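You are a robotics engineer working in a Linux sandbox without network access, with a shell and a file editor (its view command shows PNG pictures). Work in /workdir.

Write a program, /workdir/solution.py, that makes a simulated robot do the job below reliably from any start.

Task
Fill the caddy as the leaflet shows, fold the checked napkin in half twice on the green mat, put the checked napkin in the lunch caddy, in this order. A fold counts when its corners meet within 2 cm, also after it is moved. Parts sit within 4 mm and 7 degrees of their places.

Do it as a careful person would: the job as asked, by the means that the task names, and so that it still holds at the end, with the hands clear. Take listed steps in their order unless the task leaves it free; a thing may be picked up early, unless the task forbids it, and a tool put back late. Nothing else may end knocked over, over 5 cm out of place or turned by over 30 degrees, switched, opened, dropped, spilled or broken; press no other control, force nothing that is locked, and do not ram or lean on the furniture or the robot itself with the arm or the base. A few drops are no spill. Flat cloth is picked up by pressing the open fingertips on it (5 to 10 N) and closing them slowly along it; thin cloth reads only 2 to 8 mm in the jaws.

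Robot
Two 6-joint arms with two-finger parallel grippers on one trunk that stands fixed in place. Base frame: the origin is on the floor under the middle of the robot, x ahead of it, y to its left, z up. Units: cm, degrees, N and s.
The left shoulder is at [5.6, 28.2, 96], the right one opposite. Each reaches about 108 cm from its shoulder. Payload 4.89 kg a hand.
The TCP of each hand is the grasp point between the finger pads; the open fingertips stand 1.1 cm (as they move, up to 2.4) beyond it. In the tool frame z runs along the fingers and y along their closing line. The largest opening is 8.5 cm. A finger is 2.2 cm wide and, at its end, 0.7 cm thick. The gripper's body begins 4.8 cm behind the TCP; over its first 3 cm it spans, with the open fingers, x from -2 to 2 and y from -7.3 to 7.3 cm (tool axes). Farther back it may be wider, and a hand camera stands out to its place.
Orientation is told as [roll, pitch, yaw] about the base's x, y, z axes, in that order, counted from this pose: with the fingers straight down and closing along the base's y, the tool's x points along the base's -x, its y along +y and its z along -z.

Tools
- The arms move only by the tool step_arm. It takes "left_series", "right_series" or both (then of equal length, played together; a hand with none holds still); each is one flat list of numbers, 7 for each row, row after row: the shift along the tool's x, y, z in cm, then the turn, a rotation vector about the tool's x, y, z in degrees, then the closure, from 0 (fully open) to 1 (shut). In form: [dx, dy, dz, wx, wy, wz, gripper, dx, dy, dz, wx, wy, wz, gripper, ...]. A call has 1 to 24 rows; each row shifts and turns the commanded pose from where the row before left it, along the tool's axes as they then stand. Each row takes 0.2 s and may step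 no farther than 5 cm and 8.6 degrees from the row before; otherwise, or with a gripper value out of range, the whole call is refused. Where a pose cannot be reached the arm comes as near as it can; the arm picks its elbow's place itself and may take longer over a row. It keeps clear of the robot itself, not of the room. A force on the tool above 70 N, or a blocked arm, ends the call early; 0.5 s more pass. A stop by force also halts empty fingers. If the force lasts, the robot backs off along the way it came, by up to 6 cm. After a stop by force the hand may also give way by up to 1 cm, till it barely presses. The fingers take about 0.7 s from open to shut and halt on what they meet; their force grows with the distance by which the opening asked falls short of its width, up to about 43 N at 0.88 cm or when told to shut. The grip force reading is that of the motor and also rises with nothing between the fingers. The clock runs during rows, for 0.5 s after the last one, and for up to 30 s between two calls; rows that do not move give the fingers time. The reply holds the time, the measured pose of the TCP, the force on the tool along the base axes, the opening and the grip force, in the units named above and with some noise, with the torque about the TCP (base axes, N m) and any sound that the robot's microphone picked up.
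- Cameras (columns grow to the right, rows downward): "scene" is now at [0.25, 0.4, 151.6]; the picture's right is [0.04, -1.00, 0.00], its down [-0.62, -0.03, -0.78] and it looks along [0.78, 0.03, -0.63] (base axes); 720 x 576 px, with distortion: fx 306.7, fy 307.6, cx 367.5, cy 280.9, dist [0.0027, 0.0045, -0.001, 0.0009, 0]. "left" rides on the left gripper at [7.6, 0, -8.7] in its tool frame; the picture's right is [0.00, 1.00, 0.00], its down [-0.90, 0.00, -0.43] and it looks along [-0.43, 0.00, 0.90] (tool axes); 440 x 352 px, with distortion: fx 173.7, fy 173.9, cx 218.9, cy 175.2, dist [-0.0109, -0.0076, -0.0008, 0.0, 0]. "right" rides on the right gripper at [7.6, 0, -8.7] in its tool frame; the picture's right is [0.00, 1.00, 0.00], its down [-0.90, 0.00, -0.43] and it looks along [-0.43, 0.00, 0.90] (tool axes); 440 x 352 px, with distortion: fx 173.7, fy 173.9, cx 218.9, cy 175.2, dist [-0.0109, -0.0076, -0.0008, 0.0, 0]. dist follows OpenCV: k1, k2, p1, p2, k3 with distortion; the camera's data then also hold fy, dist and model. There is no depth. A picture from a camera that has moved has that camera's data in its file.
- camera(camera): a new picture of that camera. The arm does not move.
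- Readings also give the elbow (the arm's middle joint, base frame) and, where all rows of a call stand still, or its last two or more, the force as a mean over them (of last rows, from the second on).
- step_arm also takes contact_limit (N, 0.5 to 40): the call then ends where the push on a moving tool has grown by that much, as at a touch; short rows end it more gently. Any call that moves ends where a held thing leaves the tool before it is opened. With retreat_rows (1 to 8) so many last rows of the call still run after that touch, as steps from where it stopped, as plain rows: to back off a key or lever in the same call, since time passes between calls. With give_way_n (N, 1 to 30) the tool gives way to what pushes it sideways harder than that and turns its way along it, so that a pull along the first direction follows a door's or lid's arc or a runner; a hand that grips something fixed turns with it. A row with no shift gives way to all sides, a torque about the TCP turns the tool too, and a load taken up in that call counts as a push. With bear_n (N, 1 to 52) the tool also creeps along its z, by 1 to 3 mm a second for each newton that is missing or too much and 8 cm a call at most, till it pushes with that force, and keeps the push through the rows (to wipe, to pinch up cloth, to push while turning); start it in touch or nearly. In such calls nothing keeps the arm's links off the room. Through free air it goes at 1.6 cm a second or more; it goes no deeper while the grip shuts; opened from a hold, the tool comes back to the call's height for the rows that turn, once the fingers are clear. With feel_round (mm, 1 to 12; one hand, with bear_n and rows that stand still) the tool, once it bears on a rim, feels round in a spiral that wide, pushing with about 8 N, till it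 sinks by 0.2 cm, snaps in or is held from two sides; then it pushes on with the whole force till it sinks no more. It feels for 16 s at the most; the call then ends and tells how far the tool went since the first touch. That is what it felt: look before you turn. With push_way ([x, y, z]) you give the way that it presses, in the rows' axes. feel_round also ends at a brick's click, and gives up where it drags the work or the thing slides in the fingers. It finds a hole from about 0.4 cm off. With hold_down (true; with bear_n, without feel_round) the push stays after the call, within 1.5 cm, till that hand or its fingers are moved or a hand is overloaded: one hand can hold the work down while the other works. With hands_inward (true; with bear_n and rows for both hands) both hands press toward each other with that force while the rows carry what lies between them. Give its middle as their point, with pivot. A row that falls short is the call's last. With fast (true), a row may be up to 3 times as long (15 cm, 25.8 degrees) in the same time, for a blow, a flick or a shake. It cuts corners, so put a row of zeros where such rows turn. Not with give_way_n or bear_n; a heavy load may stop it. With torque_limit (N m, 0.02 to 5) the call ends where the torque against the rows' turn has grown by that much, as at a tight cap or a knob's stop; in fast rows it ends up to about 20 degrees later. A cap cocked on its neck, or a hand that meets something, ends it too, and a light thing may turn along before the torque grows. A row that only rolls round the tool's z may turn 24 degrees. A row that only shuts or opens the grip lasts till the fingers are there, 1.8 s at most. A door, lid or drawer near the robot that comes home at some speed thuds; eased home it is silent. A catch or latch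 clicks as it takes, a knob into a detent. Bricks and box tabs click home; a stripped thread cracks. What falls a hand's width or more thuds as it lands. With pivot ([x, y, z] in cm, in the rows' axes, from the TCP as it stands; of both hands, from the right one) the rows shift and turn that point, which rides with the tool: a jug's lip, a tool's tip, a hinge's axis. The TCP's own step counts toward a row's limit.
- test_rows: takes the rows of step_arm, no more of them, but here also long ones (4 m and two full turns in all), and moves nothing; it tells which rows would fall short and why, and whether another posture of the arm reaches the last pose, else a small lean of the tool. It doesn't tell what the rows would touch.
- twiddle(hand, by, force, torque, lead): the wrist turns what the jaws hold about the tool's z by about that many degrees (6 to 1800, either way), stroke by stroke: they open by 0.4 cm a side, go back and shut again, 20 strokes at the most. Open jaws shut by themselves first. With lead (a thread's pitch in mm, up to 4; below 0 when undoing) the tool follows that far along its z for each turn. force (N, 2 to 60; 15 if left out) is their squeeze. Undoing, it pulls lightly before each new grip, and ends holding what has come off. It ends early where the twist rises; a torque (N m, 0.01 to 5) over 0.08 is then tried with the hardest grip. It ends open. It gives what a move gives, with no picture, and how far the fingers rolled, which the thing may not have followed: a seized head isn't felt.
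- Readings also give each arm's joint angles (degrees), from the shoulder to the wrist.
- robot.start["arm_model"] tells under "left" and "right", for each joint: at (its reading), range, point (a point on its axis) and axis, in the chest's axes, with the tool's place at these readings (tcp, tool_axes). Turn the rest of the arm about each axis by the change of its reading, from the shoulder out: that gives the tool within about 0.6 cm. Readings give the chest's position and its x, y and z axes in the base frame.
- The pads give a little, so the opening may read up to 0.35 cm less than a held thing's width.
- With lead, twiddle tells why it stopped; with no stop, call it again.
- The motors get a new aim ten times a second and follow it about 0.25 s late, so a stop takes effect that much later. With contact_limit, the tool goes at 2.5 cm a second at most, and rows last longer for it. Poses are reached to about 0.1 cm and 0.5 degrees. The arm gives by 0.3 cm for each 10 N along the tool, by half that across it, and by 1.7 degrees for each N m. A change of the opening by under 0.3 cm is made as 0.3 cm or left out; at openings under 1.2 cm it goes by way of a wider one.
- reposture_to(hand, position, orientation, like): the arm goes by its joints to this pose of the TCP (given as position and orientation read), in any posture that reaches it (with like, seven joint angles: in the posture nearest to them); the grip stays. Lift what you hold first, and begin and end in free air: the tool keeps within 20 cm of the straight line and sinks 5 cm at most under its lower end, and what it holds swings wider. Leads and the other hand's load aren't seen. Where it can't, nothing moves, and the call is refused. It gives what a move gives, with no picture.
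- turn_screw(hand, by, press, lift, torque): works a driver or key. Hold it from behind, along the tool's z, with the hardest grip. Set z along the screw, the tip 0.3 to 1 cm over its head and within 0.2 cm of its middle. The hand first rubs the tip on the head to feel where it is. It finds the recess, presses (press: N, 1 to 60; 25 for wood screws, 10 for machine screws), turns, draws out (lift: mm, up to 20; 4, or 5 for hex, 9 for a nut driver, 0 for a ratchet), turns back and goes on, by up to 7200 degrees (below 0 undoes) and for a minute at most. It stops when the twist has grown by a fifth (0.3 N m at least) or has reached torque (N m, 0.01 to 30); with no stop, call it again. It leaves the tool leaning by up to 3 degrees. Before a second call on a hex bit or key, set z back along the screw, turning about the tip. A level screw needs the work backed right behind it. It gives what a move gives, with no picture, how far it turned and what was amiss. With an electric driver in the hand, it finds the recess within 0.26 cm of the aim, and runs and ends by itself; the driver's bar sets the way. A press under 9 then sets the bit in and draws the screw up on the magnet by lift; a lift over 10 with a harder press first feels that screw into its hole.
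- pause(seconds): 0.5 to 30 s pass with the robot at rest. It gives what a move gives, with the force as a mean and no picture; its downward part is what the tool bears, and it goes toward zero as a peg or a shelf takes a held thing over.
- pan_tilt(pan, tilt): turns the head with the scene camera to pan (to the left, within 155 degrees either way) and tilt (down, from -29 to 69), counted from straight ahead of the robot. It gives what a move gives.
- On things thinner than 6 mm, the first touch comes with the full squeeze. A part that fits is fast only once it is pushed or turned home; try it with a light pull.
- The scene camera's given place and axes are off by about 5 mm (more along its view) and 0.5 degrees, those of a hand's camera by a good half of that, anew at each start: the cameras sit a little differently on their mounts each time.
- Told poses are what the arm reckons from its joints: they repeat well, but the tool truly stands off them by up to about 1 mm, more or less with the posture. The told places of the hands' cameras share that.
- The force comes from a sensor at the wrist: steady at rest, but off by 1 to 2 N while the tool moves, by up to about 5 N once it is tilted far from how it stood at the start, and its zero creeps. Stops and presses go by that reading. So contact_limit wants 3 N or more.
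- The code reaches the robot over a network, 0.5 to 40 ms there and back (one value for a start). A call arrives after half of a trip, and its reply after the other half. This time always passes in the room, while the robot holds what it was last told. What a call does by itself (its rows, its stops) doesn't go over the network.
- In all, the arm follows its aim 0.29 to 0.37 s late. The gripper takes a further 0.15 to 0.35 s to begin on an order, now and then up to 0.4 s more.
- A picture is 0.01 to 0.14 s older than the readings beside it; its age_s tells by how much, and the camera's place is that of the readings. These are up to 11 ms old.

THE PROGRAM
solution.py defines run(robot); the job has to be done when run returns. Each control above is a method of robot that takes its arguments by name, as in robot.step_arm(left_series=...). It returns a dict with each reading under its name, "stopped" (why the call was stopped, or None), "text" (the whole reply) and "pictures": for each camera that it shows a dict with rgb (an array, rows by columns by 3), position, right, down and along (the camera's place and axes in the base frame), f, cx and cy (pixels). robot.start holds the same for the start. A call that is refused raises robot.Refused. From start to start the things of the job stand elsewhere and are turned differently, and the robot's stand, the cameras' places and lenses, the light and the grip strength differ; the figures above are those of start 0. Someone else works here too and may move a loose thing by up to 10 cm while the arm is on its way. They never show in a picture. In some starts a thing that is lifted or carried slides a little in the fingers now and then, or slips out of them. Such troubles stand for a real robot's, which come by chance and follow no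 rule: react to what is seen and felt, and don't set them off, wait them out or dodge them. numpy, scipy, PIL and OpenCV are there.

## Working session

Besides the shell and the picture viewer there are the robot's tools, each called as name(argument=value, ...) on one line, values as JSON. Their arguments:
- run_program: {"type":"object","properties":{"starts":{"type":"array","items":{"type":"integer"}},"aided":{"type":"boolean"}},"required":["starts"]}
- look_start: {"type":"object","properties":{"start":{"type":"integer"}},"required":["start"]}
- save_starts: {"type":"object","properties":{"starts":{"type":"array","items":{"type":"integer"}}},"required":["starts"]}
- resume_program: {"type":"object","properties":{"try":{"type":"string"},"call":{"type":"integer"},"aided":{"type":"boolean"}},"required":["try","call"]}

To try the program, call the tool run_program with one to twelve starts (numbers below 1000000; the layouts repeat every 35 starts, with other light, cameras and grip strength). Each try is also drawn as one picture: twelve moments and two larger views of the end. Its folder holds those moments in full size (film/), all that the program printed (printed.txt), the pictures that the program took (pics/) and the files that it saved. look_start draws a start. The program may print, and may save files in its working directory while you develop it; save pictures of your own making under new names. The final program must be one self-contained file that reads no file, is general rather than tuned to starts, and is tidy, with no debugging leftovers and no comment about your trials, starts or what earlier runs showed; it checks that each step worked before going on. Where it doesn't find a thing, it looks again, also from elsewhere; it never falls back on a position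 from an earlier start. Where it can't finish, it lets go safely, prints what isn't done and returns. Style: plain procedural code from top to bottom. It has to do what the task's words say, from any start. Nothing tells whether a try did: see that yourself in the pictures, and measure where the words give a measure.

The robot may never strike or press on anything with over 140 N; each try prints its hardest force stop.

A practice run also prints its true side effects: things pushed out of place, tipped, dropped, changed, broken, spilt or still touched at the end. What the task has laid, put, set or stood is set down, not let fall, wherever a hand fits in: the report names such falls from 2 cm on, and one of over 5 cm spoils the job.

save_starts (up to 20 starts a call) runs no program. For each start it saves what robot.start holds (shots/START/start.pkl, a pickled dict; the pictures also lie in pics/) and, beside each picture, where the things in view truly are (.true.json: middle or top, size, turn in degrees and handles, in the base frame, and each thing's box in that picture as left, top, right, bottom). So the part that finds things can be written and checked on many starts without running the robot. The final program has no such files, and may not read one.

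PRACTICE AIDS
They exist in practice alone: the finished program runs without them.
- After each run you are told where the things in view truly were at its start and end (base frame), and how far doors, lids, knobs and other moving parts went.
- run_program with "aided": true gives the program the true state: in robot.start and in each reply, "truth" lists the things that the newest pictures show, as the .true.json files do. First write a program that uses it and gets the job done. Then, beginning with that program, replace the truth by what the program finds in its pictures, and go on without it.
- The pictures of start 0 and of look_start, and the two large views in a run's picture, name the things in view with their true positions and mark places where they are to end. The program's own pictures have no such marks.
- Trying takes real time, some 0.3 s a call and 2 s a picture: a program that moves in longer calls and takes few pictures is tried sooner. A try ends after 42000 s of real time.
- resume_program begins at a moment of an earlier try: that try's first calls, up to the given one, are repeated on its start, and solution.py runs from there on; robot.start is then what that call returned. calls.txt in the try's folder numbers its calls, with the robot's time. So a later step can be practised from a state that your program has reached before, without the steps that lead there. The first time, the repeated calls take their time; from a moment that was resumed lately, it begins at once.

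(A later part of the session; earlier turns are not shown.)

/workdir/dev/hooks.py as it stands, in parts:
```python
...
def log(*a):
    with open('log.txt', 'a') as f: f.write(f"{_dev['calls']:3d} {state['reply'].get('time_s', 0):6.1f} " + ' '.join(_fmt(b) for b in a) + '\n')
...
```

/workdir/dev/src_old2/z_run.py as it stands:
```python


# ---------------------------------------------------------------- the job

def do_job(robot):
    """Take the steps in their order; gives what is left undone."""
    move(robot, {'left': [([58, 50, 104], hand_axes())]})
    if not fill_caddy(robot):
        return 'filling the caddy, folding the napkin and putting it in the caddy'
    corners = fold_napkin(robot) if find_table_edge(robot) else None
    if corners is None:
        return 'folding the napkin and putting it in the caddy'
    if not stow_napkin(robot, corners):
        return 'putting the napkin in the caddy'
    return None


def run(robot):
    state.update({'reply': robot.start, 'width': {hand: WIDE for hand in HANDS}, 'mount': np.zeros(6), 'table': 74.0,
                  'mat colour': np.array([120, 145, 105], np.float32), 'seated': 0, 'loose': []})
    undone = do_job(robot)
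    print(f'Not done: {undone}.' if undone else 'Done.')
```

```bash
cd /workdir && cat src/e_napkin.py src/z_run.py
```

```text
# ---------------------------------------------------------------- seeing the napkin

def from_above(pic, image, grid):
    """An image of the picture's size, resampled on a level grid; zero where the picture shows nothing."""
    pixels = project(pic, grid).astype(np.float32)
    return cv2.remap(np.asarray(image * pic['free'], np.float32), pixels[..., 0], pixels[..., 1], cv2.INTER_LINEAR)


def cloth_border(pic, low, high, height=0.15):
    """The border of the checked cloth within a stretch of the mat: its points, and which are in free view; or None."""
    pitch = 0.15
    grid = table_grid(low, high, pitch, height)
    red, white = (from_above(pic, pic['colours'][name], grid) for name in ('red', 'grey'))
    mask = (red + white * cv2.dilate((red > 0.5).astype(np.uint8), np.ones((25, 25))) > 0.5).astype(np.uint8)
    brush = cv2.getStructuringElement(cv2.MORPH_ELLIPSE, (5, 5))
    mask = cv2.morphologyEx(cv2.morphologyEx(mask, cv2.MORPH_CLOSE, brush), cv2.MORPH_OPEN, brush)
    labels = cv2.connectedComponents(mask)[1]
    redness = np.bincount(labels.ravel(), (red * mask).ravel())
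    if redness.max() * pitch ** 2 < 15:
        return None
    patch = (labels == redness.argmax()).astype(np.uint8)
    columns, rows = max(cv2.findContours(patch, cv2.RETR_EXTERNAL, cv2.CHAIN_APPROX_NONE)[0], key=len)[:, 0].T
    in_view = cv2.erode(from_above(pic, 1, grid), np.ones((7, 7)))[rows, columns] > 0.99
    return grid[rows, columns, :2].astype(np.float32), in_view


def napkin_in(pic):
    """The outline of the napkin on the mat, with its corners counter-clockwise from the near right one; or None."""
    border = cloth_border(pic, (state['edge'] + 0.6, caddy_side() - 8), state['caddy'][:2] + [42, 72])
    if border is None:
        return None
    overhangs = np.sum(border[0][:, 0] < state['edge'] + 0.9) > 30
    on_mat = border[0][:, 0] > state['edge'] + 2.2 * overhangs  # the bare table before the mat is as pale as the cloth
    if on_mat.sum() < 50:
        return None
    points, in_view = border[0][on_mat], border[1][on_mat]
    corners = cv2.boxPoints(cv2.minAreaRect(points)).astype(float)
    corners = corners[np.argsort([bearing(corner - corners.mean(0)) for corner in corners])]
    for reach in (2.0, 1.0, 0.5):
        lines = []
        for first, second in zip(corners, np.roll(corners, -1, 0)):
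            along, length = unit(second - first), np.linalg.norm(second - first)
            ahead, aside = (points - first) @ along, (points - first) @ [along[1], -along[0]]
            near = in_view & (np.abs(aside) < reach) & (ahead > 1) & (ahead < length - 1)
            if near.sum() > 25:
                along, first = cv2.fitLine(points[near], cv2.DIST_L1, 0, 0.01, 0.01).reshape(2, 2)
            lines.append([along[1], -along[0], along[1] * first[0] - along[0] * first[1]])
        pairs = np.stack([np.roll(lines, 1, 0), lines], 1)
        corners = np.array([np.linalg.lstsq(pair[:, :2], pair[:, 2], rcond=None)[0] for pair in pairs])
    stray = [abs(cv2.pointPolygonTest(corners.astype(np.float32), point.tolist(), True)) for point in points[in_view]]
    return dict(corners=corners, seen=in_view.mean(), stray=np.percentile(stray + [0], 97), overhangs=overhangs)


def size_of(corners):
    """How deep and how wide an outline is."""
    return np.linalg.norm(np.roll(corners, -1, 0) - corners, axis=1).reshape(2, 2).mean(0)


def corners_if(napkin, depth, width):
    """The corners, with those beyond the table's edge, if the napkin lies flat and has this size; or None."""
    if napkin is None or napkin['stray'] > 1.5:
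        return None
    corners = napkin['corners']
    if napkin['overhangs'] and depth - 11 < size_of(corners)[0] < depth:
        ahead = unit(corners[1] + corners[2] - corners[0] - corners[3])
        along = corners @ ahead
        corners = corners + np.outer(along.max() - [depth, 0, 0, depth] - along, ahead)
    return corners if np.abs(size_of(corners) - [depth, width]).max() < 1.8 else None


def lies_there(pic, corners):
    """Whether the picture shows the napkin's colours inside each side of an outline that it has a good view of."""
    inward = np.array([unit(corners.mean(0) - corner) for corner in corners])
    sides = np.hstack([np.linspace(inner, np.roll(inner, -1, 0), 30, axis=1)
                       for inner in (corners + 1.8 * inward, corners + 3.9 * inward)])
    points = np.dstack([sides, np.full(sides.shape[:2], state['table'] + 0.2)])
    pixels, rays = project(pic, points), pic['position'] - points
    seen = pick(pic['free'], pixels) * (rays[..., 2] > 0.35 * np.linalg.norm(rays, axis=-1))
    cloth = (pick(pic['colours']['red'] + pic['colours']['grey'], pixels) * seen).sum(1)
    log('lies there', cloth / np.maximum(seen.sum(1), 1), seen.sum(1))  #DBG
    return bool(np.all((seen.sum(1) < 20) | (cloth > 0.45 * seen.sum(1))))


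def far_corner(pic, expected):
    """The far right corner of the cloth on the mat, looked for near a place; that place if it doesn't show."""
    border = cloth_border(pic, expected - [7, 3], expected + [9, 12], 0.0)
    if border is None:
        return expected
    x, y = border[0][border[1]].T
    far, right = (x > x.max() - 1) & (y < y.min() + 7), (y < y.min() + 1) & (x > x.max() - 5)
    log('far corner', np.median(x[far]), np.median(y[right]), far.sum(), right.sum())  #DBG
    return np.array([np.median(x[far]), np.median(y[right])]) if far.sum() > 25 and right.sum() > 15 else expected


def caddy_side():
    """How far to the left the caddy reaches."""
    return on_caddy([(x * CADDY_HALF[0], CADDY_HALF[1], 0) for x in (-1, 1)])[:, 1].max()


def stand_by(robot, hand):
    """Take an empty hand up and out of the other one's way and view."""
    place, heading = ((-14, 62, 22), -60) if hand == 'left' else ((-20, -6, 22), 50)
    travel(robot, hand, on_caddy(place), hand_axes(0, heading), WIDE)


def look_at_napkin(robot, hand, spot, distance=38.0):
    """The napkin's outline, looked for at a spot and then around it till it is seen whole and clear; or None."""
    stand_by(robot, 'left' if hand == 'right' else 'right')
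    napkin = None
    for offset, aside in (((0, 0), 0), ((0, 0), 0), ((-10, -15), 0.25), ((5, 15), -0.25), ((0, 0), 0)):
        aim = napkin['corners'].mean(0) if napkin else spot + offset
        travel(robot, hand, *viewing_pose(hand, aim, distance, (-0.17, aside)), WIDE)
        napkin = napkin_in(take(robot, hand))
        log('napkin', napkin and [size_of(napkin['corners'])] + [napkin[key] for key in ('seen', 'stray', 'overhangs')], napkin and napkin['corners'].round(1).tolist())  #DBG
        if napkin and napkin['seen'] > 0.85 and napkin['stray'] < 1.5:
            break
        distance += 4
    return napkin


# ---------------------------------------------------------------- handling the napkin

def tip_pose(tip, axes, width=0.0):
    """The hand's pose that has the middle of its fingertips at a place."""
    return np.asarray(tip, float) - axes[:, 2] * tip_depth(width), axes


def leaning(hand, lean):
    """Tool axes with the fingers closing ahead, pointing ahead by lean and a little toward the other hand."""
    return turned([0, 1, 0], -lean) @ hand_axes(8, -90 if hand == 'left' else 90)


def find_table_edge(robot, aside):
    """See where the mat begins, so far left of the caddy, and feel for the table's edge before it; True once found."""
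    y = caddy_side() + aside
    travel(robot, 'right', *viewing_pose('right', np.array([state['caddy'][0] - 18, y + 6]), 36), WIDE)
    pic = take(robot)
    grid = table_grid((state['caddy'][0] - 40, y), (state['caddy'][0], y + 14), 0.2)
    green = from_above(pic, pic['colours']['mat'], grid).sum(1) / np.maximum(from_above(pic, 1, grid).sum(1), 10)
    mat_edge = grid[np.argmax(gaussian_filter1d(green, 2) > 0.5), 0, 0]
    axes = turned([0, 1, 0], -65) @ hand_axes(0, 90)
    travel(robot, 'right', *tip_pose([mat_edge - 8, y, state['table'] + 12], axes), 0)
    if move(robot, {'right': [tip_pose([mat_edge - 4, y, state['table'] - 1.2], axes)]}, step=1.0, contact_limit=8):
        return False
    touched = shift(robot, ['right'], [5, 0, 0], step=0.2, rest=0, contact_limit=4)
    state['edge'] = (measured('right')[0] + axes[:, 2] * tip_depth(0))[0]
    log('mat edge', mat_edge, 'table edge', state['edge'], state['caddy'][0] - 22.3)  #DBG
    shift(robot, ['right'], [-4, 0, 0])
    return touched is not None and -3.5 < state['edge'] - mat_edge < 0.5


def drag(robot, corners, stations):
    """Press the left fingertips on the cloth at the first station (x, y, heading) and slide it through the others."""
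    for tilt in (0, 10, 20, 30):
        poses = [tip_pose([x, y, state['table'] + 1.0], hand_axes(tilt, heading), WIDE) for x, y, heading in stations]
        if spare_reach('left', poses[0][0] + UP * 9, poses[0][1]) > 1:
            break
    stand_by(robot, 'right')
    travel(robot, 'left', poses[0][0] + UP * 9, poses[0][1], WIDE, 10)
    if not lies_there(take(robot, 'left'), corners):
        return
    move(robot, {'left': poses[:1]}, step=2.0)
    shift(robot, ['left'], UP * -1.8, step=0.25, rest=0, contact_limit=4)
    set_jaws(robot, ['left'], [WIDE] * 3, bear_n=8)
    log('pressed', reading('left', 'position'), reading('left', 'force'))  #DBG
    for position, axes in poses[1:]:
        move(robot, {'left': [([*position[:2], measured('left')[0][2]], axes)]}, step=1.5, bear_n=8)
    shift(robot, ['left'], UP * 6, step=2.0, rest=0)


def bring_to_edge(robot, corners, quarters, overhang):
    """Turn the napkin clockwise by quarters and slide it till its near side hangs over; gives its corners, or None."""
    size = np.maximum(np.round(size_of(corners) / (NAPKIN / 2)), 1) * NAPKIN / 2
    depth, width = np.roll(size, quarters)
    radius = np.hypot(depth, width) / 2
    goal = np.array([state['edge'] - overhang + depth / 2, caddy_side() + 10 + width / 3])
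    for _ in range(5):
        centre = corners.mean(0)
        skew = bearing(corners[1] + corners[2] - corners[0] - corners[3])
        ahead, aside = np.abs(centre - goal)
        if not quarters and ahead + abs(np.radians(skew)) * width / 2 < 0.65 and aside < 1.5:
            return corners
        if quarters:
            pivot = (state['edge'] + radius + 1, caddy_side() + radius + 3.5)
            headings = np.linspace(90 * quarters - 90, -90, 3)
            stations = [(*centre, headings[0] + skew), *[(*pivot, heading) for heading in headings], (*goal, -90)]
        else:
            back = depth / 4 * np.clip((centre[0] - goal[0]) / 5, 0, 1)
            stations = [(*centre - back * turned(UP, skew)[:2, 0], skew), (*goal - [back, 0], 0)]
        drag(robot, corners, stations)
        napkin = look_at_napkin(robot, 'right', goal)
        if napkin and napkin['overhangs']:
            quarters = 0
        corners = corners_if(napkin, *(size if quarters else (depth, width)))
        if corners is None:
            break
    return None


def holding_cloth():
    return all(reading(hand, 'grip_width') > 0.06 for hand in HANDS)


def sweep(robot, spots, stations, **options):
    """Take both hands' fingertips through stations (ahead of their spots, height, lean); True if they hold cloth."""
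    move(robot, {hand: [tip_pose([spot[0] + ahead, spot[1], state['table'] + height], leaning(hand, lean))
                        for ahead, height, lean in stations] for hand, spot in spots.items()}, **options)
    return holding_cloth()


def scooping(hand, spot, ahead, height, width):
    """The pose and opening that have a hand's lower fingertip so far ahead of its spot and so high over the mat."""
    axes = leaning(hand, 52)
    lower = np.array([spot[0] + ahead, spot[1], state['table'] + height])
    return (*tip_pose(lower + axes[:, 1] * np.sign(axes[2, 1]) * width / 2, axes, width), width)


def draw_out(robot, spots):
    """Open both hands at the table's edge and draw the fingers out from under the cloth."""
    log('PUT BACK', [reading(hand, 'grip_width') for hand in HANDS]); peek(robot)  #DBG
    stations = [*np.linspace((0, 0, 1.5), (0, -2, 5), 5), *np.linspace((0, -2, 5), (-6, -2, 5), 5)]
    for _ in range(2):
        if not play(robot, {hand: [scooping(hand, spots[hand], *station) for station in stations] for hand in HANDS}):
            break
    shift(robot, HANDS, UP * 12)


def put_back(robot, spots, stations=()):
    """Lay what the hands still hold back at the table's edge, and let go of it."""
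    for station in (*stations, (-2, 4, 50), (0, 0.3, 52)):
        sweep(robot, spots, [station], step=1.2)
    draw_out(robot, spots)


def take_edge(robot, corners):
    """Take the overhanging side by its faces, near both corners; gives the fingertips' spots, or None."""
    bite = state['edge'] - 0.45 - corners[[0, 3], 0].max()
    spots = {'right': corners[0] + [bite, INSET], 'left': corners[3] + [bite, -INSET]}
    for hand in ('right', 'left'):
        travel(robot, hand, *scooping(hand, spots[hand], -1.4 - bite, 6, 6), 10)
    if not lies_there(take(robot), corners):
        return None
    for leg in ([(-1.4 - bite, -1.3)], [(-bite, -2.6), (0, -2.6)]):
        move(robot, {hand: [scooping(hand, spots[hand], *place, 6)[:2] for place in leg] for hand in HANDS}, step=1.2)
    peek(robot, 'right')  #DBG
    stations = [*np.linspace((0, -2.6, 6), (0, 0, 4), 5), *np.linspace((0, 0, 4), (0, 0, 1.4), 5), *[(0, 0, 0)] * 4]
    play(robot, {hand: [scooping(hand, spots[hand], *station) for station in stations] for hand in HANDS})
    note(robot, 'taken')  #DBG
    if not holding_cloth():
        return draw_out(robot, spots)
    return spots if sweep(robot, spots, [(0, 3, 50)], step=1.2, rest=0) else put_back(robot, spots)


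def halve(robot, corners, thickness):
    """Lift the overhanging side and lay it on the far one, which stays on the mat."""
    spots = take_edge(robot, corners)
    if spots is None:
        return
    bite = spots['right'][0] - corners[0][0] + 0.35
    hang = NAPKIN / 2 - bite
    if not sweep(robot, spots, [(-1.5, hang, 25)], step=1.2, rest=2):
        return put_back(robot, spots)
    note(robot, 'lifted')  #DBG
    corner = far_corner(take(robot), corners[1] - [9.5, 0])
    aim = corner + [CREEP - bite, INSET - thickness / 2]
    ends = {hand: aim + spot - spots['right'] for hand, spot in spots.items()}
    if not sweep(robot, ends, [(-hang, hang, 15), (-5, 5.5, 0)], step=1.2, rest=2):
        return put_back(robot, spots, [(2, hang, 20)])
    note(robot, 'over')  #DBG
    drift = far_corner(take(robot), corner) - corner
    ends = {hand: end + drift for hand, end in ends.items()}
    for lean in (-12, -8, -4, 0, 4):
        if spare_reach('right', *tip_pose([*ends['right'], state['table']], leaning('right', lean))) > 0.8:
            break
    log('lean', lean, 'bite', bite)  #DBG
    sweep(robot, ends, [(0, 0.6 + thickness, lean)], step=1.0)
    note(robot, 'down')  #DBG
    set_jaws(robot, HANDS, [1.8, 1.8])
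    note(robot, 'open')  #DBG
    sweep(robot, ends, [(1.5, 3 + thickness, lean + 4), (2.5, 8, lean + 10)], step=1.0)
    note(robot, 'FOLDED')  #DBG


def fold_napkin(robot):
    """Fold the napkin in half twice; gives its corners then, or None."""
    napkin = look_at_napkin(robot, 'left', state['caddy'][:2] + [10, 38])
    half = NAPKIN / 2
    stages = [((NAPKIN, NAPKIN), 0, 0.4), ((half, NAPKIN), 1, 0.8), ((NAPKIN, half), 0, 0.8)]
    for _ in range(6):
        for size, quarters, thickness in stages:
            corners = corners_if(napkin, *size)
            if corners is not None:
                break
        else:
            return None
        corners = bring_to_edge(robot, corners, quarters, OVERHANG)
        if corners is not None:
            halve(robot, corners, thickness)
        napkin = look_at_napkin(robot, 'right', np.array([state['edge'] + 12, caddy_side() + 18]), 34)
        corners = corners_if(napkin, half, half)
        if corners is not None and not napkin['overhangs']:
            return corners
    return None


def lay_in_tray(robot, corners):
    """Take the folded napkin by its overhanging side, let it hang, and lay it in the tray from the far end."""
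    spots = take_edge(robot, corners)
    if spots is None:
        return
    hang = corners[1][0] - state['edge']
    high = hang + RIM + 2
    if not sweep(robot, spots, [(2.5, high, 20)], step=1.2, rest=2):
        return put_back(robot, spots)
    note(robot, 'lifted')  #DBG
    track_caddy(take(robot), seated_bodies())
    middle = np.mean(list(spots.values()), axis=0)
    ends = {hand: on_caddy([-10.8, spot[1] - middle[1], 0])[:2] for hand, spot in spots.items()}
    if not sweep(robot, ends, [(hang, high, 20)], step=2.0, rest=2):
        return put_back(robot, spots, [(hang, high, 20), (hang, hang + 0.6, 20)])
    note(robot, 'over')  #DBG
    laying = [(hang, hang + FLOOR + 0.6, 20), (hang - 4, hang + FLOOR - 2, 22), (0, FLOOR + 1.3, 23)]
    sweep(robot, ends, laying, step=1.2)
    note(robot, 'down')  #DBG
    set_jaws(robot, HANDS, [1.5, 1.5])
    sweep(robot, ends, [(-1.8, FLOOR + 3.2, 18), (-2.5, 10, 15)], step=1.0)
    note(robot, 'STOWED')  #DBG


def napkin_in_tray(robot):
    """Whether the napkin is seen to lie flat in the caddy's tray."""
    stand_by(robot, 'left')
    travel(robot, 'right', *viewing_pose('right', on_caddy([-6, 0, 0])[:2], 30), WIDE)
    pic = take(robot)
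    track_caddy(pic, seated_bodies())
    tray = on_caddy([(x, y, 0) for x, y in TRAY])[:, :2]
    border = cloth_border(pic, tray.min(0), tray.max(0), FLOOR + 1.2)
    log('in tray', border and cv2.contourArea(border[0]))  #DBG
    return border is not None and cv2.contourArea(border[0]) > 0.75 * (NAPKIN / 2) ** 2


def stow_napkin(robot, corners):
    """Put the folded napkin in the caddy, held by the side where all its layers end; True once it lies there."""
    quarters = 2
    for more in (0.6, 1.2, 1.2, 0.6):
        corners = bring_to_edge(robot, corners, quarters, OVERHANG + more)
        if corners is None:
            break
        lay_in_tray(robot, corners)
        if napkin_in_tray(robot):
            return True
        corners, quarters = corners_if(look_at_napkin(robot, 'right', corners.mean(0)), NAPKIN / 2, NAPKIN / 2), 0
        if corners is None:
            break
    return False


# ---------------------------------------------------------------- the job

def let_go(robot):
    """Set down whatever the hands still hold, and raise them clear."""
    for hand in HANDS:
        width = reading(hand, 'grip_width')
        if width > 0.06 and reading(hand, 'gripper_force') > 5:
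            shift(robot, [hand], UP * (state['table'] + 3 - measured(hand)[0][2]), step=0.5, rest=0, contact_limit=4)
            set_jaws(robot, [hand], [min(width + 1.5, WIDE)] * 2)
        position, axes = measured(hand)
        if position[2] < state['table'] + 12:
            move(robot, {hand: [within_reach(hand, [*position[:2], state['table'] + 17], axes)]}, step=2.0)


def do_job(robot, undone):
    """Take the steps in their order, and strike each one off the list once it is seen to have worked."""
    move(robot, {'left': [([58, 50, 104], hand_axes())]})
    if not fill_caddy(robot):
        return
    undone.pop(0)
    corners = fold_napkin(robot) if any(find_table_edge(robot, aside) for aside in (5, 12, 8)) else None
    if corners is None:
        return
    undone.pop(0)
    if stow_napkin(robot, corners):
        undone.pop(0)


def run(robot):
    state.update({'reply': robot.start, 'width': {hand: WIDE for hand in HANDS}, 'mount': np.zeros(6), 'table': 74.0,
                  'mat colour': np.array([120, 145, 105], np.float32), 'caddy': None, 'seated': 0, 'loose': [],
                  'first views': []})
    undone = ['filling the caddy', 'folding the napkin', 'putting the napkin in the caddy']
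    try:
        do_job(robot, undone)
    except (robot.Refused, GiveUp) as trouble:
        print(f'Stopped: {trouble}')
    let_go(robot)
    print(f'Not done: {", ".join(undone)}.' if undone else 'Done.')
```

```bash
cd /workdir && cat dev/xd.py dev/mk.sh dev/harness.py dev/ev.sh dev/t51.py dev/ed.py; ls runs | tail -20
```

```text
def peek(robot, cam='scene'):
    robot.camera(camera=cam)
def note(robot, tag):
    tips = [(measured(h)[0] + measured(h)[1][:, 2] * tip_depth(max(reading(h, 'grip_width'), 0))).round(1) for h in HANDS]
    log(tag, 'w', [reading(h, 'grip_width') for h in HANDS], tips); peek(robot)
#!/bin/bash
# mk.sh dev [extra files] | final
cd /workdir
if [ "$1" = final ]; then cat src/[a-z]_*.py | grep -v '#DBG' > solution.py; else shift; cat src/[a-z]_*.py "$@" dev/hooks.py > solution.py; fi
python -m py_compile solution.py && wc -l solution.py
"""Load the sources with a fake robot that replays saved pictures."""
import pickle,glob,numpy as np,sys,time,cv2
np.set_printoptions(precision=2,suppress=True,linewidth=170)
VERB=[False]
def log(*a):
    if VERB[0]: print(*a)
for f in sorted(glob.glob('/workdir/src/[a-z]_*.py')): exec(compile(open(f).read(),f,'exec'))
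class Fake:
    def __init__(s,d): s.d=d
    def camera(s,camera): return {'pictures':{camera:s.d['pic']}}
def load(f,cam='right'):
    d=pickle.load(open(f,'rb')); state['reply']=d['r']; p=take(Fake(d),d.get('cam',cam))
    tr=d.get('truth'); p['truth']=(tr['things'] if isinstance(tr,dict) else tr) or []; p['r']=d['r']; p['d']=d
    return p
def reset(): state.update(mount=np.zeros(6),table=74.0,caddy=None); state['mat colour']=np.array([120,140,100.],np.float32)
KIND={'enamel cup':'cup','oil bottle':'oil','salt shaker':'salt','pepper shaker':'pepper','dill shaker':'dill','match safe':'matches'}
PAL={'mat':(60,140,60),'blue':(0,0,255),'black':(0,0,0),'green':(0,255,0),'grey':(200,200,200),'yellow':(255,255,0),'orange':(255,128,0),'red':(255,0,0),'wood':(160,120,70)}
def labels(p): return sum(p['colours'][k][...,None]*np.array(PAL[k]) for k in PAL)
def save(ims,cols,out='/workdir/dev/a.png',flip=True):
    ims=[np.clip(i,0,255).astype(np.uint8)[::-1,::-1] if flip else np.clip(i,0,255).astype(np.uint8) for i in ims]
    while len(ims)%cols: ims.append(ims[0]*0)
    cv2.imwrite(out,np.vstack([np.hstack(ims[i:i+cols]) for i in range(0,len(ims),cols)])[...,::-1])
def report_loose(): log('LOOSE',[(k,f[:2].round(2)) for k,f,a in state['loose']])
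def truth_parts(p): return [(KIND[t['name']],np.array(t['centre'])-UP*PARTS[KIND[t['name']]]['height']/2) for t in p['truth'] if t['name'] in KIND and 'centre' in t]
def loadc(f):
    d=pickle.load(open(f,'rb')); state.update({'caddy':None,**d['state']}); return load(f)
#!/bin/bash
for d in "$@"; do echo "== $d $(tail -1 $d/printed.txt)"; grep -E 'STOP|STRAYED.*\(.+\)|RETRY|HEARD|SET ASIDE|OTHER|PUT BACK|END' $d/log.txt | cut -c1-150; done
exec(open('/workdir/dev/harness.py').read())
def probe(run,ns,foot):
    last=pickle.load(open(f'runs/{run}/c{ns[-1]:03d}.pkl','rb'))['state']
    pics=[loadc(f'runs/{run}/c{n:03d}.pkl') for n in ns]; state.update(last)
    foot=np.array([*foot,state['table']]); ims=[]
    for p in pics:
        v=[(p,p['free'])]; f,s=fit_standing(v,'salt',foot,0.3); v2=views_of([p],foot,known_bodies())
        print(' view',f-foot,'share %.2f colour %.2f'%(s,colour_score(v,'salt',f,UP)),'masked %.2f %.2f'%(fit_standing(v2,'salt',foot,0.3)[1],colour_score(v2,'salt',f,UP)))
        c=project(p,foot+UP*3).astype(int); 
        if 30<c[0]<410 and 30<c[1]<322:
            for im in (p['rgb'],labels(p)):
                im=cv2.resize(im[c[1]-30:c[1]+30,c[0]-30:c[0]+30].astype(np.float32),None,fx=5,fy=5,interpolation=cv2.INTER_CUBIC)
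                for q in project(p,part_outline(p,'salt',f,UP))[0]: cv2.circle(im,(int((q[0]-c[0]+30.5)*5),int((q[1]-c[1]+30.5)*5)),1,(255,0,255),-1)
                ims.append(im)
    v=[(p,p['free']) for p in pics]; f,s=fit_standing(v,'salt',foot); print('all',s,colour_score(v,'salt',f,UP))
    return ims
print(open('runs/041_start605/calls.txt').read().split('\n')[165:174])
ims=probe('041_start605',[5,15,17,40,42],(74.55,-3.3))+probe('041_start605',[168,170,172,197,199],(74.85,-4.3))
save(ims,6,'/workdir/dev/v2.png')
def sub(f,a,b):
    f='/workdir/src/'+f; s=open(f).read(); assert s.count(a)==1,(f,a,s.count(a)); open(f,'w').write(s.replace(a,b))
def between(f,a,b,new):
    f='/workdir/src/'+f; s=open(f).read(); i=s.index(a); j=s.index(b,i+1) if b else len(s); open(f,'w').write(s[:i]+new+s[j:])
038_start1024
039_start1039
040_start1024
040_start1039
040_start1054
040_start600
040_start601
040_start602
040_start603
040_start604
040_start605
040_start606
040_start607
040_start608
041_start1039
041_start600
041_start602
041_start604
041_start605
041_start607
```

```bash
cd /workdir && cp -r src dev/src_old6 && cat dev/t32.py; cat dev/hooks.py; ls runs/041_start600 | head -20; ls runs/040_start600 | head
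```

```text
import sys,re,glob,pickle,os,numpy as np
np.set_printoptions(precision=1,suppress=True,linewidth=200,sign=' ',floatmode='fixed')
def corners(f):
    d=pickle.load(open(f,'rb'))
    for t in d['truth']:
        if t['name']=='checked napkin' and 'own_corners' in t: return np.array(t['own_corners'])
def stages(run):
    fs={int(os.path.basename(f)[1:-4]):f for f in glob.glob(run+'/c*.pkl')}
    ev=[(int(l.split()[0]),l.split()[2]) for l in open(run+'/log.txt') if len(l.split())>2 and l.split()[2] in ('taken','down','open','FOLDED','STOWED','lifted','over')]
    return [(tag,corners(fs[min(k for k in fs if k>n)])) for n,tag in ev]
if __name__=='__main__':
    rows={}
    for run in sys.argv[1:]:
        st=stages(run); tags=[t for t,_ in st]
        if tags.count('FOLDED')!=2: print(run,'odd',tags); continue
        get=lambda tag,k:[c for t,c in st if t==tag][k]
        r={}
        for name,c in (('1down',get('down',0)),('1fold',get('FOLDED',0))): r[name]=np.r_[(c[0]-c[3])[:2],(c[1]-c[2])[:2]]
        for name,c in (('2down',get('down',1)),('2fold',get('FOLDED',1))): r[name]=np.r_[(c[1]-c[0])[:2],(c[2]-c[3])[:2],(c[0]-c[3])[:2],(c[1]-c[2])[:2]]
        for name,c in (('3taken',get('taken',2)),('3stowed',get('STOWED',0))): r[name]=np.r_[(c[1]-c[0])[:2],(c[2]-c[3])[:2],(c[0]-c[3])[:2],(c[1]-c[2])[:2],max(np.linalg.norm(a-b) for a in c for b in c)]
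        for k in r: rows.setdefault(k,[]).append(r[k])
        print(run[-3:],r['1fold'],r['2fold'],r['3stowed'])
    np.set_printoptions(precision=2)
    for k in rows: print(k,'mean',np.mean(rows[k],0),'sd',np.std(rows[k],0))


# ---- development hooks
import pickle as _pickle, time as _time
np.set_printoptions(precision=2, suppress=True, linewidth=200)
_KIND = {'enamel cup': 'cup', 'oil bottle': 'oil', 'salt shaker': 'salt', 'pepper shaker': 'pepper', 'dill shaker': 'dill', 'match safe': 'matches'}
_dev = {'calls': 0, 'truth': [], 'file': None}
def _fmt(a):
    if isinstance(a, (float, np.floating)): return f'{a:.2f}'
    if isinstance(a, (tuple, list)): return '(' + ' '.join(_fmt(b) for b in a) + ')'
    return str(a)
def log(*a):
    with open('log.txt', 'a') as f: f.write(f"{_dev['calls']:3d} {state['reply'].get('time_s', 0):6.1f} " + ' '.join(_fmt(b) for b in a) + '\n')
def report_loose():
    log('LOOSE', [(k, f[:2], a[2]) for k, f, a in state['loose']])
class _Proxy:
    def __init__(s, robot): s.r = robot; s.start = robot.start; s.Refused = robot.Refused
    def __getattr__(s, name):
        def call(**k):
            _dev['calls'] += 1
            r = getattr(s.r, name)(**k)
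            if name == 'camera':
                tr = r.get('truth'); tr = (tr['things'] if isinstance(tr, dict) else tr) or []
                _dev['truth'] = tr
                _pickle.dump({'pic': r['pictures'][k['camera']], 'cam': k['camera'], 'truth': tr, 'state': {a: b for a, b in state.items() if a not in ('reply', 'first views')},
                              'r': {a: b for a, b in state['reply'].items() if a not in ('pictures', 'truth')}}, open(f"c{_dev['calls']:03d}.pkl", 'wb'))
                for t in tr:
                    if t['name'] in _KIND and 'centre' in t and k['camera'] == 'right':
                        p, A = measured('right'); d = np.array(t['centre']) - p
                        if np.linalg.norm(d) < 5.5 or t['tilt'] > 2: log('   true', _KIND[t['name']], t['centre'], 'rel', d, 'tilt', t['tilt'], 'yaw', t['yaw'])
                    if t['name'] == 'checked napkin' and state['seated'] == 9:
                        c = np.array(t['own_corners']); dd = lambda i, j: float(np.linalg.norm(c[i] - c[j]))
                        log('   true napkin', t['own_corners'], 'top', t['top_z'], 'open', t['lies_open'], 'pairs', dd(0, 3), dd(1, 2), 'all', max(dd(i, j) for i in range(4) for j in range(4)))
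            else:
                heard = [l for l in r.get('text', '').split('\n') if 'thud' in l or 'click' in l or 'sound' in l]
                if heard: log('HEARD', heard)
            return r
        return call
_run = run
def run(robot):
    t = _time.time()
    try: _run(_Proxy(robot))
    finally: log('END real', _time.time() - t)
c003.pkl
c005.pkl
c007.pkl
c009.pkl
c011.pkl
c013.pkl
c015.pkl
c017.pkl
c019.pkl
c021.pkl
c025.pkl
c031.pkl
c033.pkl
c035.pkl
c037.pkl
c041.pkl
c048.pkl
c050.pkl
c052.pkl
c054.pkl
```

```bash
cd /workdir && grep -nE 'napkin|lies there|pressed|taken|STOWED|FOLDED|in tray' runs/041_start600/log.txt | cut -c1-220 | tail -40; dev/ev.sh runs/041_*
```

```text
182:249  447.6    true napkin ((86.10 1.10 74.20) (56.50 1.20 74.30) (56.40 0.90 73.70) (86.30 0.90 74.00)) top 74.70 open 0.53 pairs 0.35 0.68 all 29.90
183:249  447.6 napkin ([25.85 15.22] 1.00 0.23 True) ((60.60 0.90) (86.30 0.70) (86.60 16.00) (60.60 16.00))
184:252  453.8    true napkin ((86.10 1.10 74.20) (56.50 1.20 74.30) (56.40 0.90 73.70) (86.30 0.90 74.00)) top 74.70 open 0.53 pairs 0.35 0.68 all 29.90
185:252  453.8 lies there [0.86 0.83 0.87 0.96] [60 19 48 42]
186:255  457.8    true napkin ((86.10 1.10 74.20) (56.50 1.20 74.30) (56.40 0.90 73.70) (86.30 0.90 74.00)) top 74.70 open 0.53 pairs 0.35 0.68 all 29.90
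187:256  461.2 taken w (0.30 0.18) ([58.  14.5 74.3] [57.9  2.4 74.3])
188:257  461.2    true napkin ((85.60 1.10 74.20) (56.40 1.40 75.50) (56.30 1.10 75.50) (85.80 0.90 74.00)) top 75.50 open 0.52 pairs 0.35 0.32 all 29.54
190:260  465.6    true napkin ((76.20 0.80 74.20) (55.70 1.40 88.90) (55.60 1.20 89.10) (76.30 0.60 74.00)) top 89.20 open 0.37 pairs 0.30 0.30 all 25.63
191:261  465.6    true napkin ((76.20 0.80 74.20) (55.70 1.40 88.90) (55.60 1.20 89.10) (76.30 0.60 74.00)) top 89.20 open 0.37 pairs 0.30 0.30 all 25.63
194:263  470.0    true napkin ((76.70 1.00 74.20) (70.60 0.60 81.20) (70.50 0.30 81.40) (76.80 0.80 74.00)) top 81.40 open 0.27 pairs 0.30 0.37 all 9.73
195:264  470.0    true napkin ((76.70 1.00 74.20) (70.50 0.60 81.20) (70.50 0.30 81.40) (76.80 0.80 74.00)) top 81.40 open 0.27 pairs 0.30 0.36 all 9.73
199:266  472.4    true napkin ((78.30 1.10 74.20) (76.00 0.80 77.10) (76.00 0.50 77.30) (78.20 0.70 74.00)) top 77.30 open 0.26 pairs 0.46 0.36 all 3.97
201:268  473.9    true napkin ((78.30 1.10 74.30) (76.80 1.10 77.00) (76.70 0.80 77.20) (78.20 0.70 74.00)) top 77.30 open 0.26 pairs 0.51 0.37 all 3.54
202:269  476.4 FOLDED w (1.78 1.78) ([78.2 14.  81.9] [78.1  1.8 82. ])
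203:270  476.4    true napkin ((78.30 1.10 74.00) (78.20 0.70 74.50) (78.10 0.40 74.50) (78.20 0.70 74.00)) top 76.40 open 0.26 pairs 0.41 0.32 all 0.88
204:275  483.7    true napkin ((78.30 1.10 74.00) (78.20 0.70 74.50) (78.10 0.40 74.50) (78.20 0.70 74.00)) top 76.40 open 0.26 pairs 0.41 0.32 all 0.88
205:275  483.7 napkin ([15.09 15.45] 1.00 0.28 False) ((63.40 -0.10) (78.60 0.60) (78.60 15.70) (63.60 15.70))
206:278  492.1    true napkin ((78.30 1.10 74.00) (78.20 0.70 74.50) (78.10 0.40 74.50) (78.20 0.70 74.00)) top 76.40 open 0.26 pairs 0.41 0.32 all 0.88
207:278  492.1 lies there [0.98 0.96 0.98 0.97] [60 60 60 60]
208:281  497.1 pressed (71.13 7.98 75.30) (-2.40 0.90 8.50)
209:290  515.4    true napkin ((56.20 15.20 73.60) (56.40 15.60 73.80) (56.60 16.00 74.00) (56.40 15.70 73.70)) top 76.20 open 0.25 pairs 0.55 0.49 all 0.98
210:290  515.4 napkin ([10.7  15.42] 1.00 0.15 True) ((60.60 0.40) (71.10 0.40) (71.50 16.10) (60.60 15.60))
211:293  521.4    true napkin ((56.20 15.20 73.60) (56.40 15.60 73.80) (56.60 16.00 74.00) (56.40 15.70 73.70)) top 76.20 open 0.25 pairs 0.55 0.49 all 0.98
212:293  521.4 lies there [0.93 0.8  0.97 0.94] [60 60 60 60]
213:296  526.3 pressed (63.32 8.04 75.28) (-2.10 -0.30 8.00)
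214:302  535.9    true napkin ((55.80 15.70 72.50) (55.60 16.10 73.30) (55.80 16.50 73.90) (56.30 16.10 72.00)) top 76.10 open 0.26 pairs 0.81 0.75 all 2.00
215:302  535.9 napkin ([ 9.62 15.48] 1.00 0.21 True) ((60.60 0.80) (69.80 0.50) (70.60 16.20) (60.60 16.00))
216:305  541.9    true napkin ((55.80 15.70 72.50) (55.60 16.10 73.30) (55.80 16.50 73.90) (56.30 16.10 72.00)) top 76.10 open 0.26 pairs 0.81 0.75 all 2.00
217:305  541.9 lies there [0.82 0.5  0.84 0.86] [60 60 59 25]
218:308  545.8    true napkin ((56.90 15.60 72.30) (55.60 16.00 73.40) (55.80 16.50 74.00) (57.30 15.90 72.00)) top 76.10 open 0.26 pairs 0.58 0.81 all 2.57
219:309  549.9 taken w (0.30 0.33) ([57.8 14.5 74. ] [57.9  2.3 74.3])
220:310  549.9    true napkin ((55.70 15.50 75.60) (55.70 16.10 75.60) (56.00 16.50 75.50) (57.60 15.50 74.10)) top 76.50 open 0.24 pairs 2.42 0.51 all 2.49
222:313  555.0    true napkin ((59.50 15.50 94.60) (59.60 16.10 94.60) (59.80 16.60 94.30) (60.40 15.50 92.40)) top 95.50 open 0.07 pairs 2.38 0.62 all 2.42
223:314  555.0    true napkin ((59.50 15.50 94.60) (59.60 16.10 94.60) (59.80 16.60 94.30) (60.40 15.50 92.40)) top 95.50 open 0.07 pairs 2.38 0.62 all 2.42
226:316  559.8    true napkin ((81.00 -10.80 94.70) (81.00 -10.30 94.60) (81.20 -9.80 94.40) (81.80 -10.80 92.50)) top 95.30 open 0.07 pairs 2.34 0.57 all 2.34
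228:318  564.9    true napkin ((68.60 -10.90 78.30) (68.60 -10.30 78.20) (68.80 -9.90 78.00) (69.50 -10.90 76.10)) top 79.00 open 0.21 pairs 2.38 0.49 all 2.38
229:320  569.4 STOWED w (1.44 1.52) ([ 67.1 -11.9  84. ] [ 67.1 -24.1  84. ])
230:321  569.4    true napkin ((66.20 -10.90 74.60) (66.60 -10.30 75.00) (66.70 -10.00 75.10) (68.60 -10.90 74.60)) top 76.30 open 0.24 pairs 2.40 0.33 all 2.40
231:326  577.9    true napkin ((66.20 -10.90 74.60) (66.60 -10.30 75.00) (66.70 -10.00 75.10) (68.60 -10.90 74.60)) top 76.30 open 0.24 pairs 2.40 0.33 all 2.40
233:326  577.9 in tray 188.91
== runs/041_start1039 Done.
 72  131.5 STOP stopped in row 6 (right hand): the held thing left the tool; the commanded pose is now the measured one
 73  131.5 RETRY cup
104  195.0 RETRY cup
352  635.4 END real 1440.11
== runs/041_start600 Done.
 56  100.6 STOP stopped in row 6 (right hand): the held thing left the tool; the commanded pose is now the measured one
 57  100.6 RETRY cup
326  577.9 END real 1350.84
== runs/041_start602 Done.
265  463.8 STOP stopped in row 3 (left hand): the held thing left the tool; the commanded pose is now the measured one
305  532.6 END real 1289.01
== runs/041_start604 Done.
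 34   56.1 RETRY cup
320  593.8 END real 1315.49
== runs/041_start605 Not done: filling the caddy, folding the napkin, putting the napkin in the caddy.
166  316.0 RETRY salt
241  459.7 RETRY salt
315  600.7 RETRY salt
391  747.1 RETRY salt
470  902.8 RETRY salt
543 1046.7 RETRY salt
623 1198.2 RETRY salt
696 1345.0 RETRY salt
770 1490.6 RETRY salt
845 1641.4 RETRY salt
914 1781.2 END real 2424.20
== runs/041_start607 Done.
 72  131.5 STOP stopped in row 5 (right hand): the held thing left the tool; the commanded pose is now the measured one
 73  131.5 RETRY cup
 84  155.9 RETRY cup
337  616.5 END real 1387.13
```

```bash
cd /workdir && cat > dev/t52.py <<'EOF'
import sys,re,glob,numpy as np
np.set_printoptions(precision=1,suppress=True,linewidth=220,floatmode='fixed')
def cs(l): return np.array([float(x) for x in re.findall(r'-?\d+\.\d+',l.split('top')[0].split('napkin')[1])]).reshape(4,3)
def spread(c): return max(np.linalg.norm(a-b) for a in c for b in c)
for run in sorted(glob.glob('runs/0[234]*')):
    try: L=open(run+'/log.txt').read().split('\n')
    except: continue
    e=[l for l in L if 'table edge' in l]
    if not e: continue
    edge=float(e[-1].split('table edge')[1].split()[0])
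    fo=[i for i,l in enumerate(L) if ' FOLDED' in l]; st=[i for i,l in enumerate(L) if ' STOWED' in l]
    if len(fo)<2 or not st: continue
    seg=L[fo[-1]:]
    tk=[i for i,l in enumerate(seg) if ' taken ' in l]
    drags=sum(' pressed ' in l for l in seg)
    tr=lambda ls:[cs(l) for l in ls if 'true napkin' in l]
    if not tr(seg): continue
    before=tr(seg[:tk[0]])
    if len(before)<2: continue
    b=before[-2]; end=tr(seg)[-1]
    print(run[5:],'drags',drags,'grasps',len(tk),'over',edge-b[:,0],'z',b[:,2]-74,'fold %.1f before %.1f end %.1f'%(spread(tr(seg)[0]),spread(b),spread(end)),re.search(r'w \(.*?\)',seg[tk[0]]).group(0))
EOF
python dev/t52.py
```

```text
023_start102 drags 0 grasps 1 over [2.0 1.3 1.1 1.9] z [-0.3  0.4  0.5 -0.3] fold 1.3 before 1.4 end 1.3 w (0.25 0.21)
024_start36 drags 0 grasps 1 over [2.5 2.2 2.1 2.4] z [-0.2  0.4  0.4 -0.6] fold 1.4 before 1.5 end 1.3 w (0.20 0.20)
024_start37 drags 0 grasps 1 over [2.1 2.3 1.9 1.9] z [-0.3 -0.1  0.1 -0.3] fold 0.6 before 0.7 end 1.2 w (0.23 0.20)
024_start38 drags 0 grasps 1 over [2.6 2.7 2.6 2.5] z [-1.0  0.4  0.6 -0.9] fold 1.4 before 1.8 end 1.2 w (0.20 0.24)
024_start39 drags 0 grasps 1 over [1.9 2.8 2.8 1.8] z [-0.4 -0.4 -0.3 -0.4] fold 1.1 before 1.1 end 1.2 w (0.20 0.24)
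024_start41 drags 0 grasps 1 over [1.9 2.0 2.2 1.6] z [-0.2  0.0  0.0 -0.2] fold 1.1 before 0.9 end 0.8 w (0.23 0.20)
024_start43 drags 0 grasps 1 over [2.4 1.6 1.7 2.3] z [-0.7  0.3  0.2 -0.8] fold 1.7 before 1.9 end 1.7 w (0.21 0.21)
024_start46 drags 0 grasps 1 over [2.3 1.9 1.6 2.2] z [-0.6 -0.1  0.7 -0.6] fold 1.3 before 1.5 end 1.0 w (0.19 0.19)
024_start53 drags 0 grasps 1 over [2.6 2.8 2.4 2.4] z [-0.9  0.1  0.2 -1.0] fold 0.7 before 1.3 end 0.9 w (0.23 0.23)
026_start100 drags 2 grasps 1 over [2.4 2.3 2.4 2.3] z [-0.7 -0.3 -0.2 -0.7] fold 0.5 before 0.7 end 0.9 w (0.21 0.24)
026_start101 drags 2 grasps 1 over [1.8 2.3 2.3 1.6] z [-0.3 -0.2 -0.2 -0.3] fold 0.8 before 0.9 end 1.6 w (0.24 0.19)
026_start11 drags 1 grasps 1 over [1.8 1.3 1.1 1.8] z [-0.3  0.1  0.1 -0.3] fold 0.9 before 1.0 end 1.0 w (0.23 0.40)
026_start18 drags 2 grasps 1 over [2.3 1.5 1.3 2.1] z [-0.3 -0.1  0.9 -0.3] fold 1.1 before 1.6 end 1.2 w (0.22 0.18)
026_start200 drags 2 grasps 1 over [2.2 2.1 1.7 2.3] z [-0.8 -0.1  0.3 -0.9] fold 1.1 before 1.4 end 1.1 w (0.22 0.37)
026_start201 drags 2 grasps 1 over [2.1 2.0 2.0 2.1] z [-0.5  0.0  0.1 -0.5] fold 0.7 before 0.9 end 0.9 w (0.29 0.19)
026_start46 drags 1 grasps 1 over [1.4 2.0 1.7 1.2] z [-0.3 -0.2  0.1 -0.3] fold 1.4 before 1.4 end 1.3 w (0.23 0.19)
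033_start495 drags 1 grasps 1 over [1.8 1.7 1.5 1.8] z [-0.3  0.2  0.1 -0.3] fold 1.5 before 0.9 end 0.9 w (0.32 0.25)
033_start497 drags 1 grasps 1 over [1.8 1.5 1.4 1.9] z [-0.3  0.1  0.1 -0.3] fold 1.4 before 1.4 end 1.3 w (0.25 0.40)
033_start499 drags 1 grasps 1 over [2.0 1.6 1.1 2.0] z [-0.4  0.1  0.1 -0.4] fold 2.0 before 1.9 end 2.0 w (0.24 0.17)
033_start500 drags 2 grasps 1 over [1.9 1.3 1.0 1.7] z [-0.3  0.0  0.1 -0.3] fold 1.1 before 1.2 end 1.1 w (0.29 0.21)
033_start502 drags 1 grasps 1 over [2.1 1.4 1.3 2.0] z [-0.4  0.9  0.8 -0.4] fold 1.3 before 1.6 end 1.6 w (0.28 0.28)
033_start503 drags 2 grasps 1 over [2.5 1.5 1.4 2.3] z [-0.6  0.0  0.0 -0.6] fold 1.8 before 1.6 end 1.9 w (0.21 0.21)
033_start504 drags 1 grasps 1 over [1.7 1.7 1.4 1.5] z [-0.1  0.2  0.3 -0.2] fold 1.0 before 0.9 end 1.6 w (0.29 0.17)
033_start505 drags 1 grasps 1 over [1.9 1.2 0.9 1.9] z [-0.4  0.0  0.1 -0.5] fold 1.1 before 1.2 end 1.1 w (0.20 0.32)
033_start506 drags 1 grasps 1 over [2.1 1.5 1.5 2.0] z [-0.3  0.0  0.6 -0.3] fold 1.3 before 1.2 end 1.0 w (0.23 0.41)
033_start507 drags 1 grasps 1 over [2.0 0.7 0.8 1.9] z [ 0.0  0.4  0.4 -0.3] fold 1.6 before 1.7 end 1.5 w (0.19 0.34)
033_start509 drags 2 grasps 1 over [1.6 2.1 1.9 1.4] z [-0.2 -0.2  1.0 -0.2] fold 1.2 before 1.4 end 0.8 w (0.24 0.16)
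033_start510 drags 2 grasps 1 over [1.8 2.2 1.9 1.6] z [-0.3  0.0 -0.1 -0.3] fold 1.3 before 1.1 end 1.4 w (0.28 0.25)
034_start511 drags 1 grasps 1 over [1.9 1.8 1.4 1.8] z [-0.4  0.1  0.4 -0.4] fold 0.9 before 1.1 end 0.9 w (0.24 0.24)
034_start513 drags 1 grasps 1 over [1.8 1.2 1.2 1.6] z [-0.2  0.1  0.0 -0.2] fold 1.0 before 1.0 end 1.4 w (0.29 0.19)
034_start517 drags 2 grasps 1 over [2.3 2.2 2.1 2.1] z [-0.5 -0.3 -0.3 -0.4] fold 1.2 before 1.2 end 1.3 w (0.21 0.21)
035_start518 drags 1 grasps 1 over [2.0 1.3 1.3 1.9] z [-0.4  0.0  0.0 -0.4] fold 0.8 before 0.9 end 1.2 w (0.27 0.23)
035_start519 drags 1 grasps 1 over [1.7 1.9 1.2 1.6] z [-0.3 -0.1  0.1 -0.3] fold 1.2 before 1.2 end 1.2 w (0.24 0.24)
035_start527 drags 1 grasps 1 over [1.9 1.6 1.4 2.0] z [-0.3  0.0  1.3 -0.3] fold 1.8 before 1.8 end 1.1 w (0.23 0.21)
035_start530 drags 2 grasps 1 over [1.6 2.5 2.5 1.6] z [-0.2 -0.1  0.0 -0.4] fold 1.3 before 1.2 end 1.2 w (0.28 0.20)
035_start533 drags 2 grasps 1 over [2.1 2.2 1.7 1.8] z [-0.3 -0.1  0.6 -0.3] fold 0.6 before 1.0 end 0.7 w (0.32 0.40)
035_start537 drags 1 grasps 1 over [1.9 1.6 1.5 1.8] z [-0.3  0.0  0.3 -0.3] fold 0.8 before 0.8 end 0.8 w (0.32 0.28)
035_start538 drags 2 grasps 1 over [2.5 2.6 2.4 2.5] z [-0.8 -0.2 -0.1 -0.8] fold 1.8 before 1.4 end 1.5 w (0.19 0.19)
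035_start541 drags 2 grasps 1 over [1.8 2.5 2.6 1.7] z [-0.5 -0.5  0.3 -0.5] fold 0.7 before 1.2 end 0.8 w (0.29 0.23)
035_start547 drags 2 grasps 1 over [2.2 2.2 2.0 2.1] z [-0.4 -0.1  0.9 -0.3] fold 1.1 before 1.4 end 1.0 w (0.23 0.28)
035_start551 drags 1 grasps 1 over [1.8 2.1 1.8 1.6] z [-0.3  0.0  0.1 -0.2] fold 1.1 before 1.1 end 1.2 w (0.29 0.20)
037_start1024 drags 2 grasps 1 over [1.8 2.1 2.2 1.6] z [-0.2 -0.1 -0.1 -0.2] fold 0.8 before 0.9 end 0.9 w (0.32 0.20)
037_start1054 drags 2 grasps 1 over [2.4 1.9 1.8 2.3] z [-0.4 -0.2  0.0 -0.4] fold 0.6 before 0.7 end 1.2 w (0.20 0.20)
041_start1039 drags 2 grasps 1 over [2.5 2.6 2.4 2.1] z [-1.5 -0.7  0.6 -1.8] fold 1.2 before 2.5 end 1.5 w (0.32 0.20)
041_start600 drags 2 grasps 1 over [2.5 2.7 2.5 2.0] z [-1.5 -0.7 -0.1 -2.0] fold 0.9 before 2.0 end 2.4 w (0.30 0.33)
041_start602 drags 2 grasps 1 over [2.5 3.1 3.2 2.1] z [-0.5 -0.4 -0.3 -0.4] fold 0.9 before 1.2 end 1.0 w (0.28 0.28)
041_start604 drags 1 grasps 1 over [1.6 2.9 2.7 1.6] z [-0.3 -0.6 -0.5 -0.4] fold 1.6 before 1.4 end 1.2 w (0.23 0.23)
041_start607 drags 2 grasps 1 over [2.3 3.1 3.2 2.3] z [-1.0 -1.0 -0.9 -1.1] fold 1.0 before 1.1 end 1.0 w (0.21 0.21)
```

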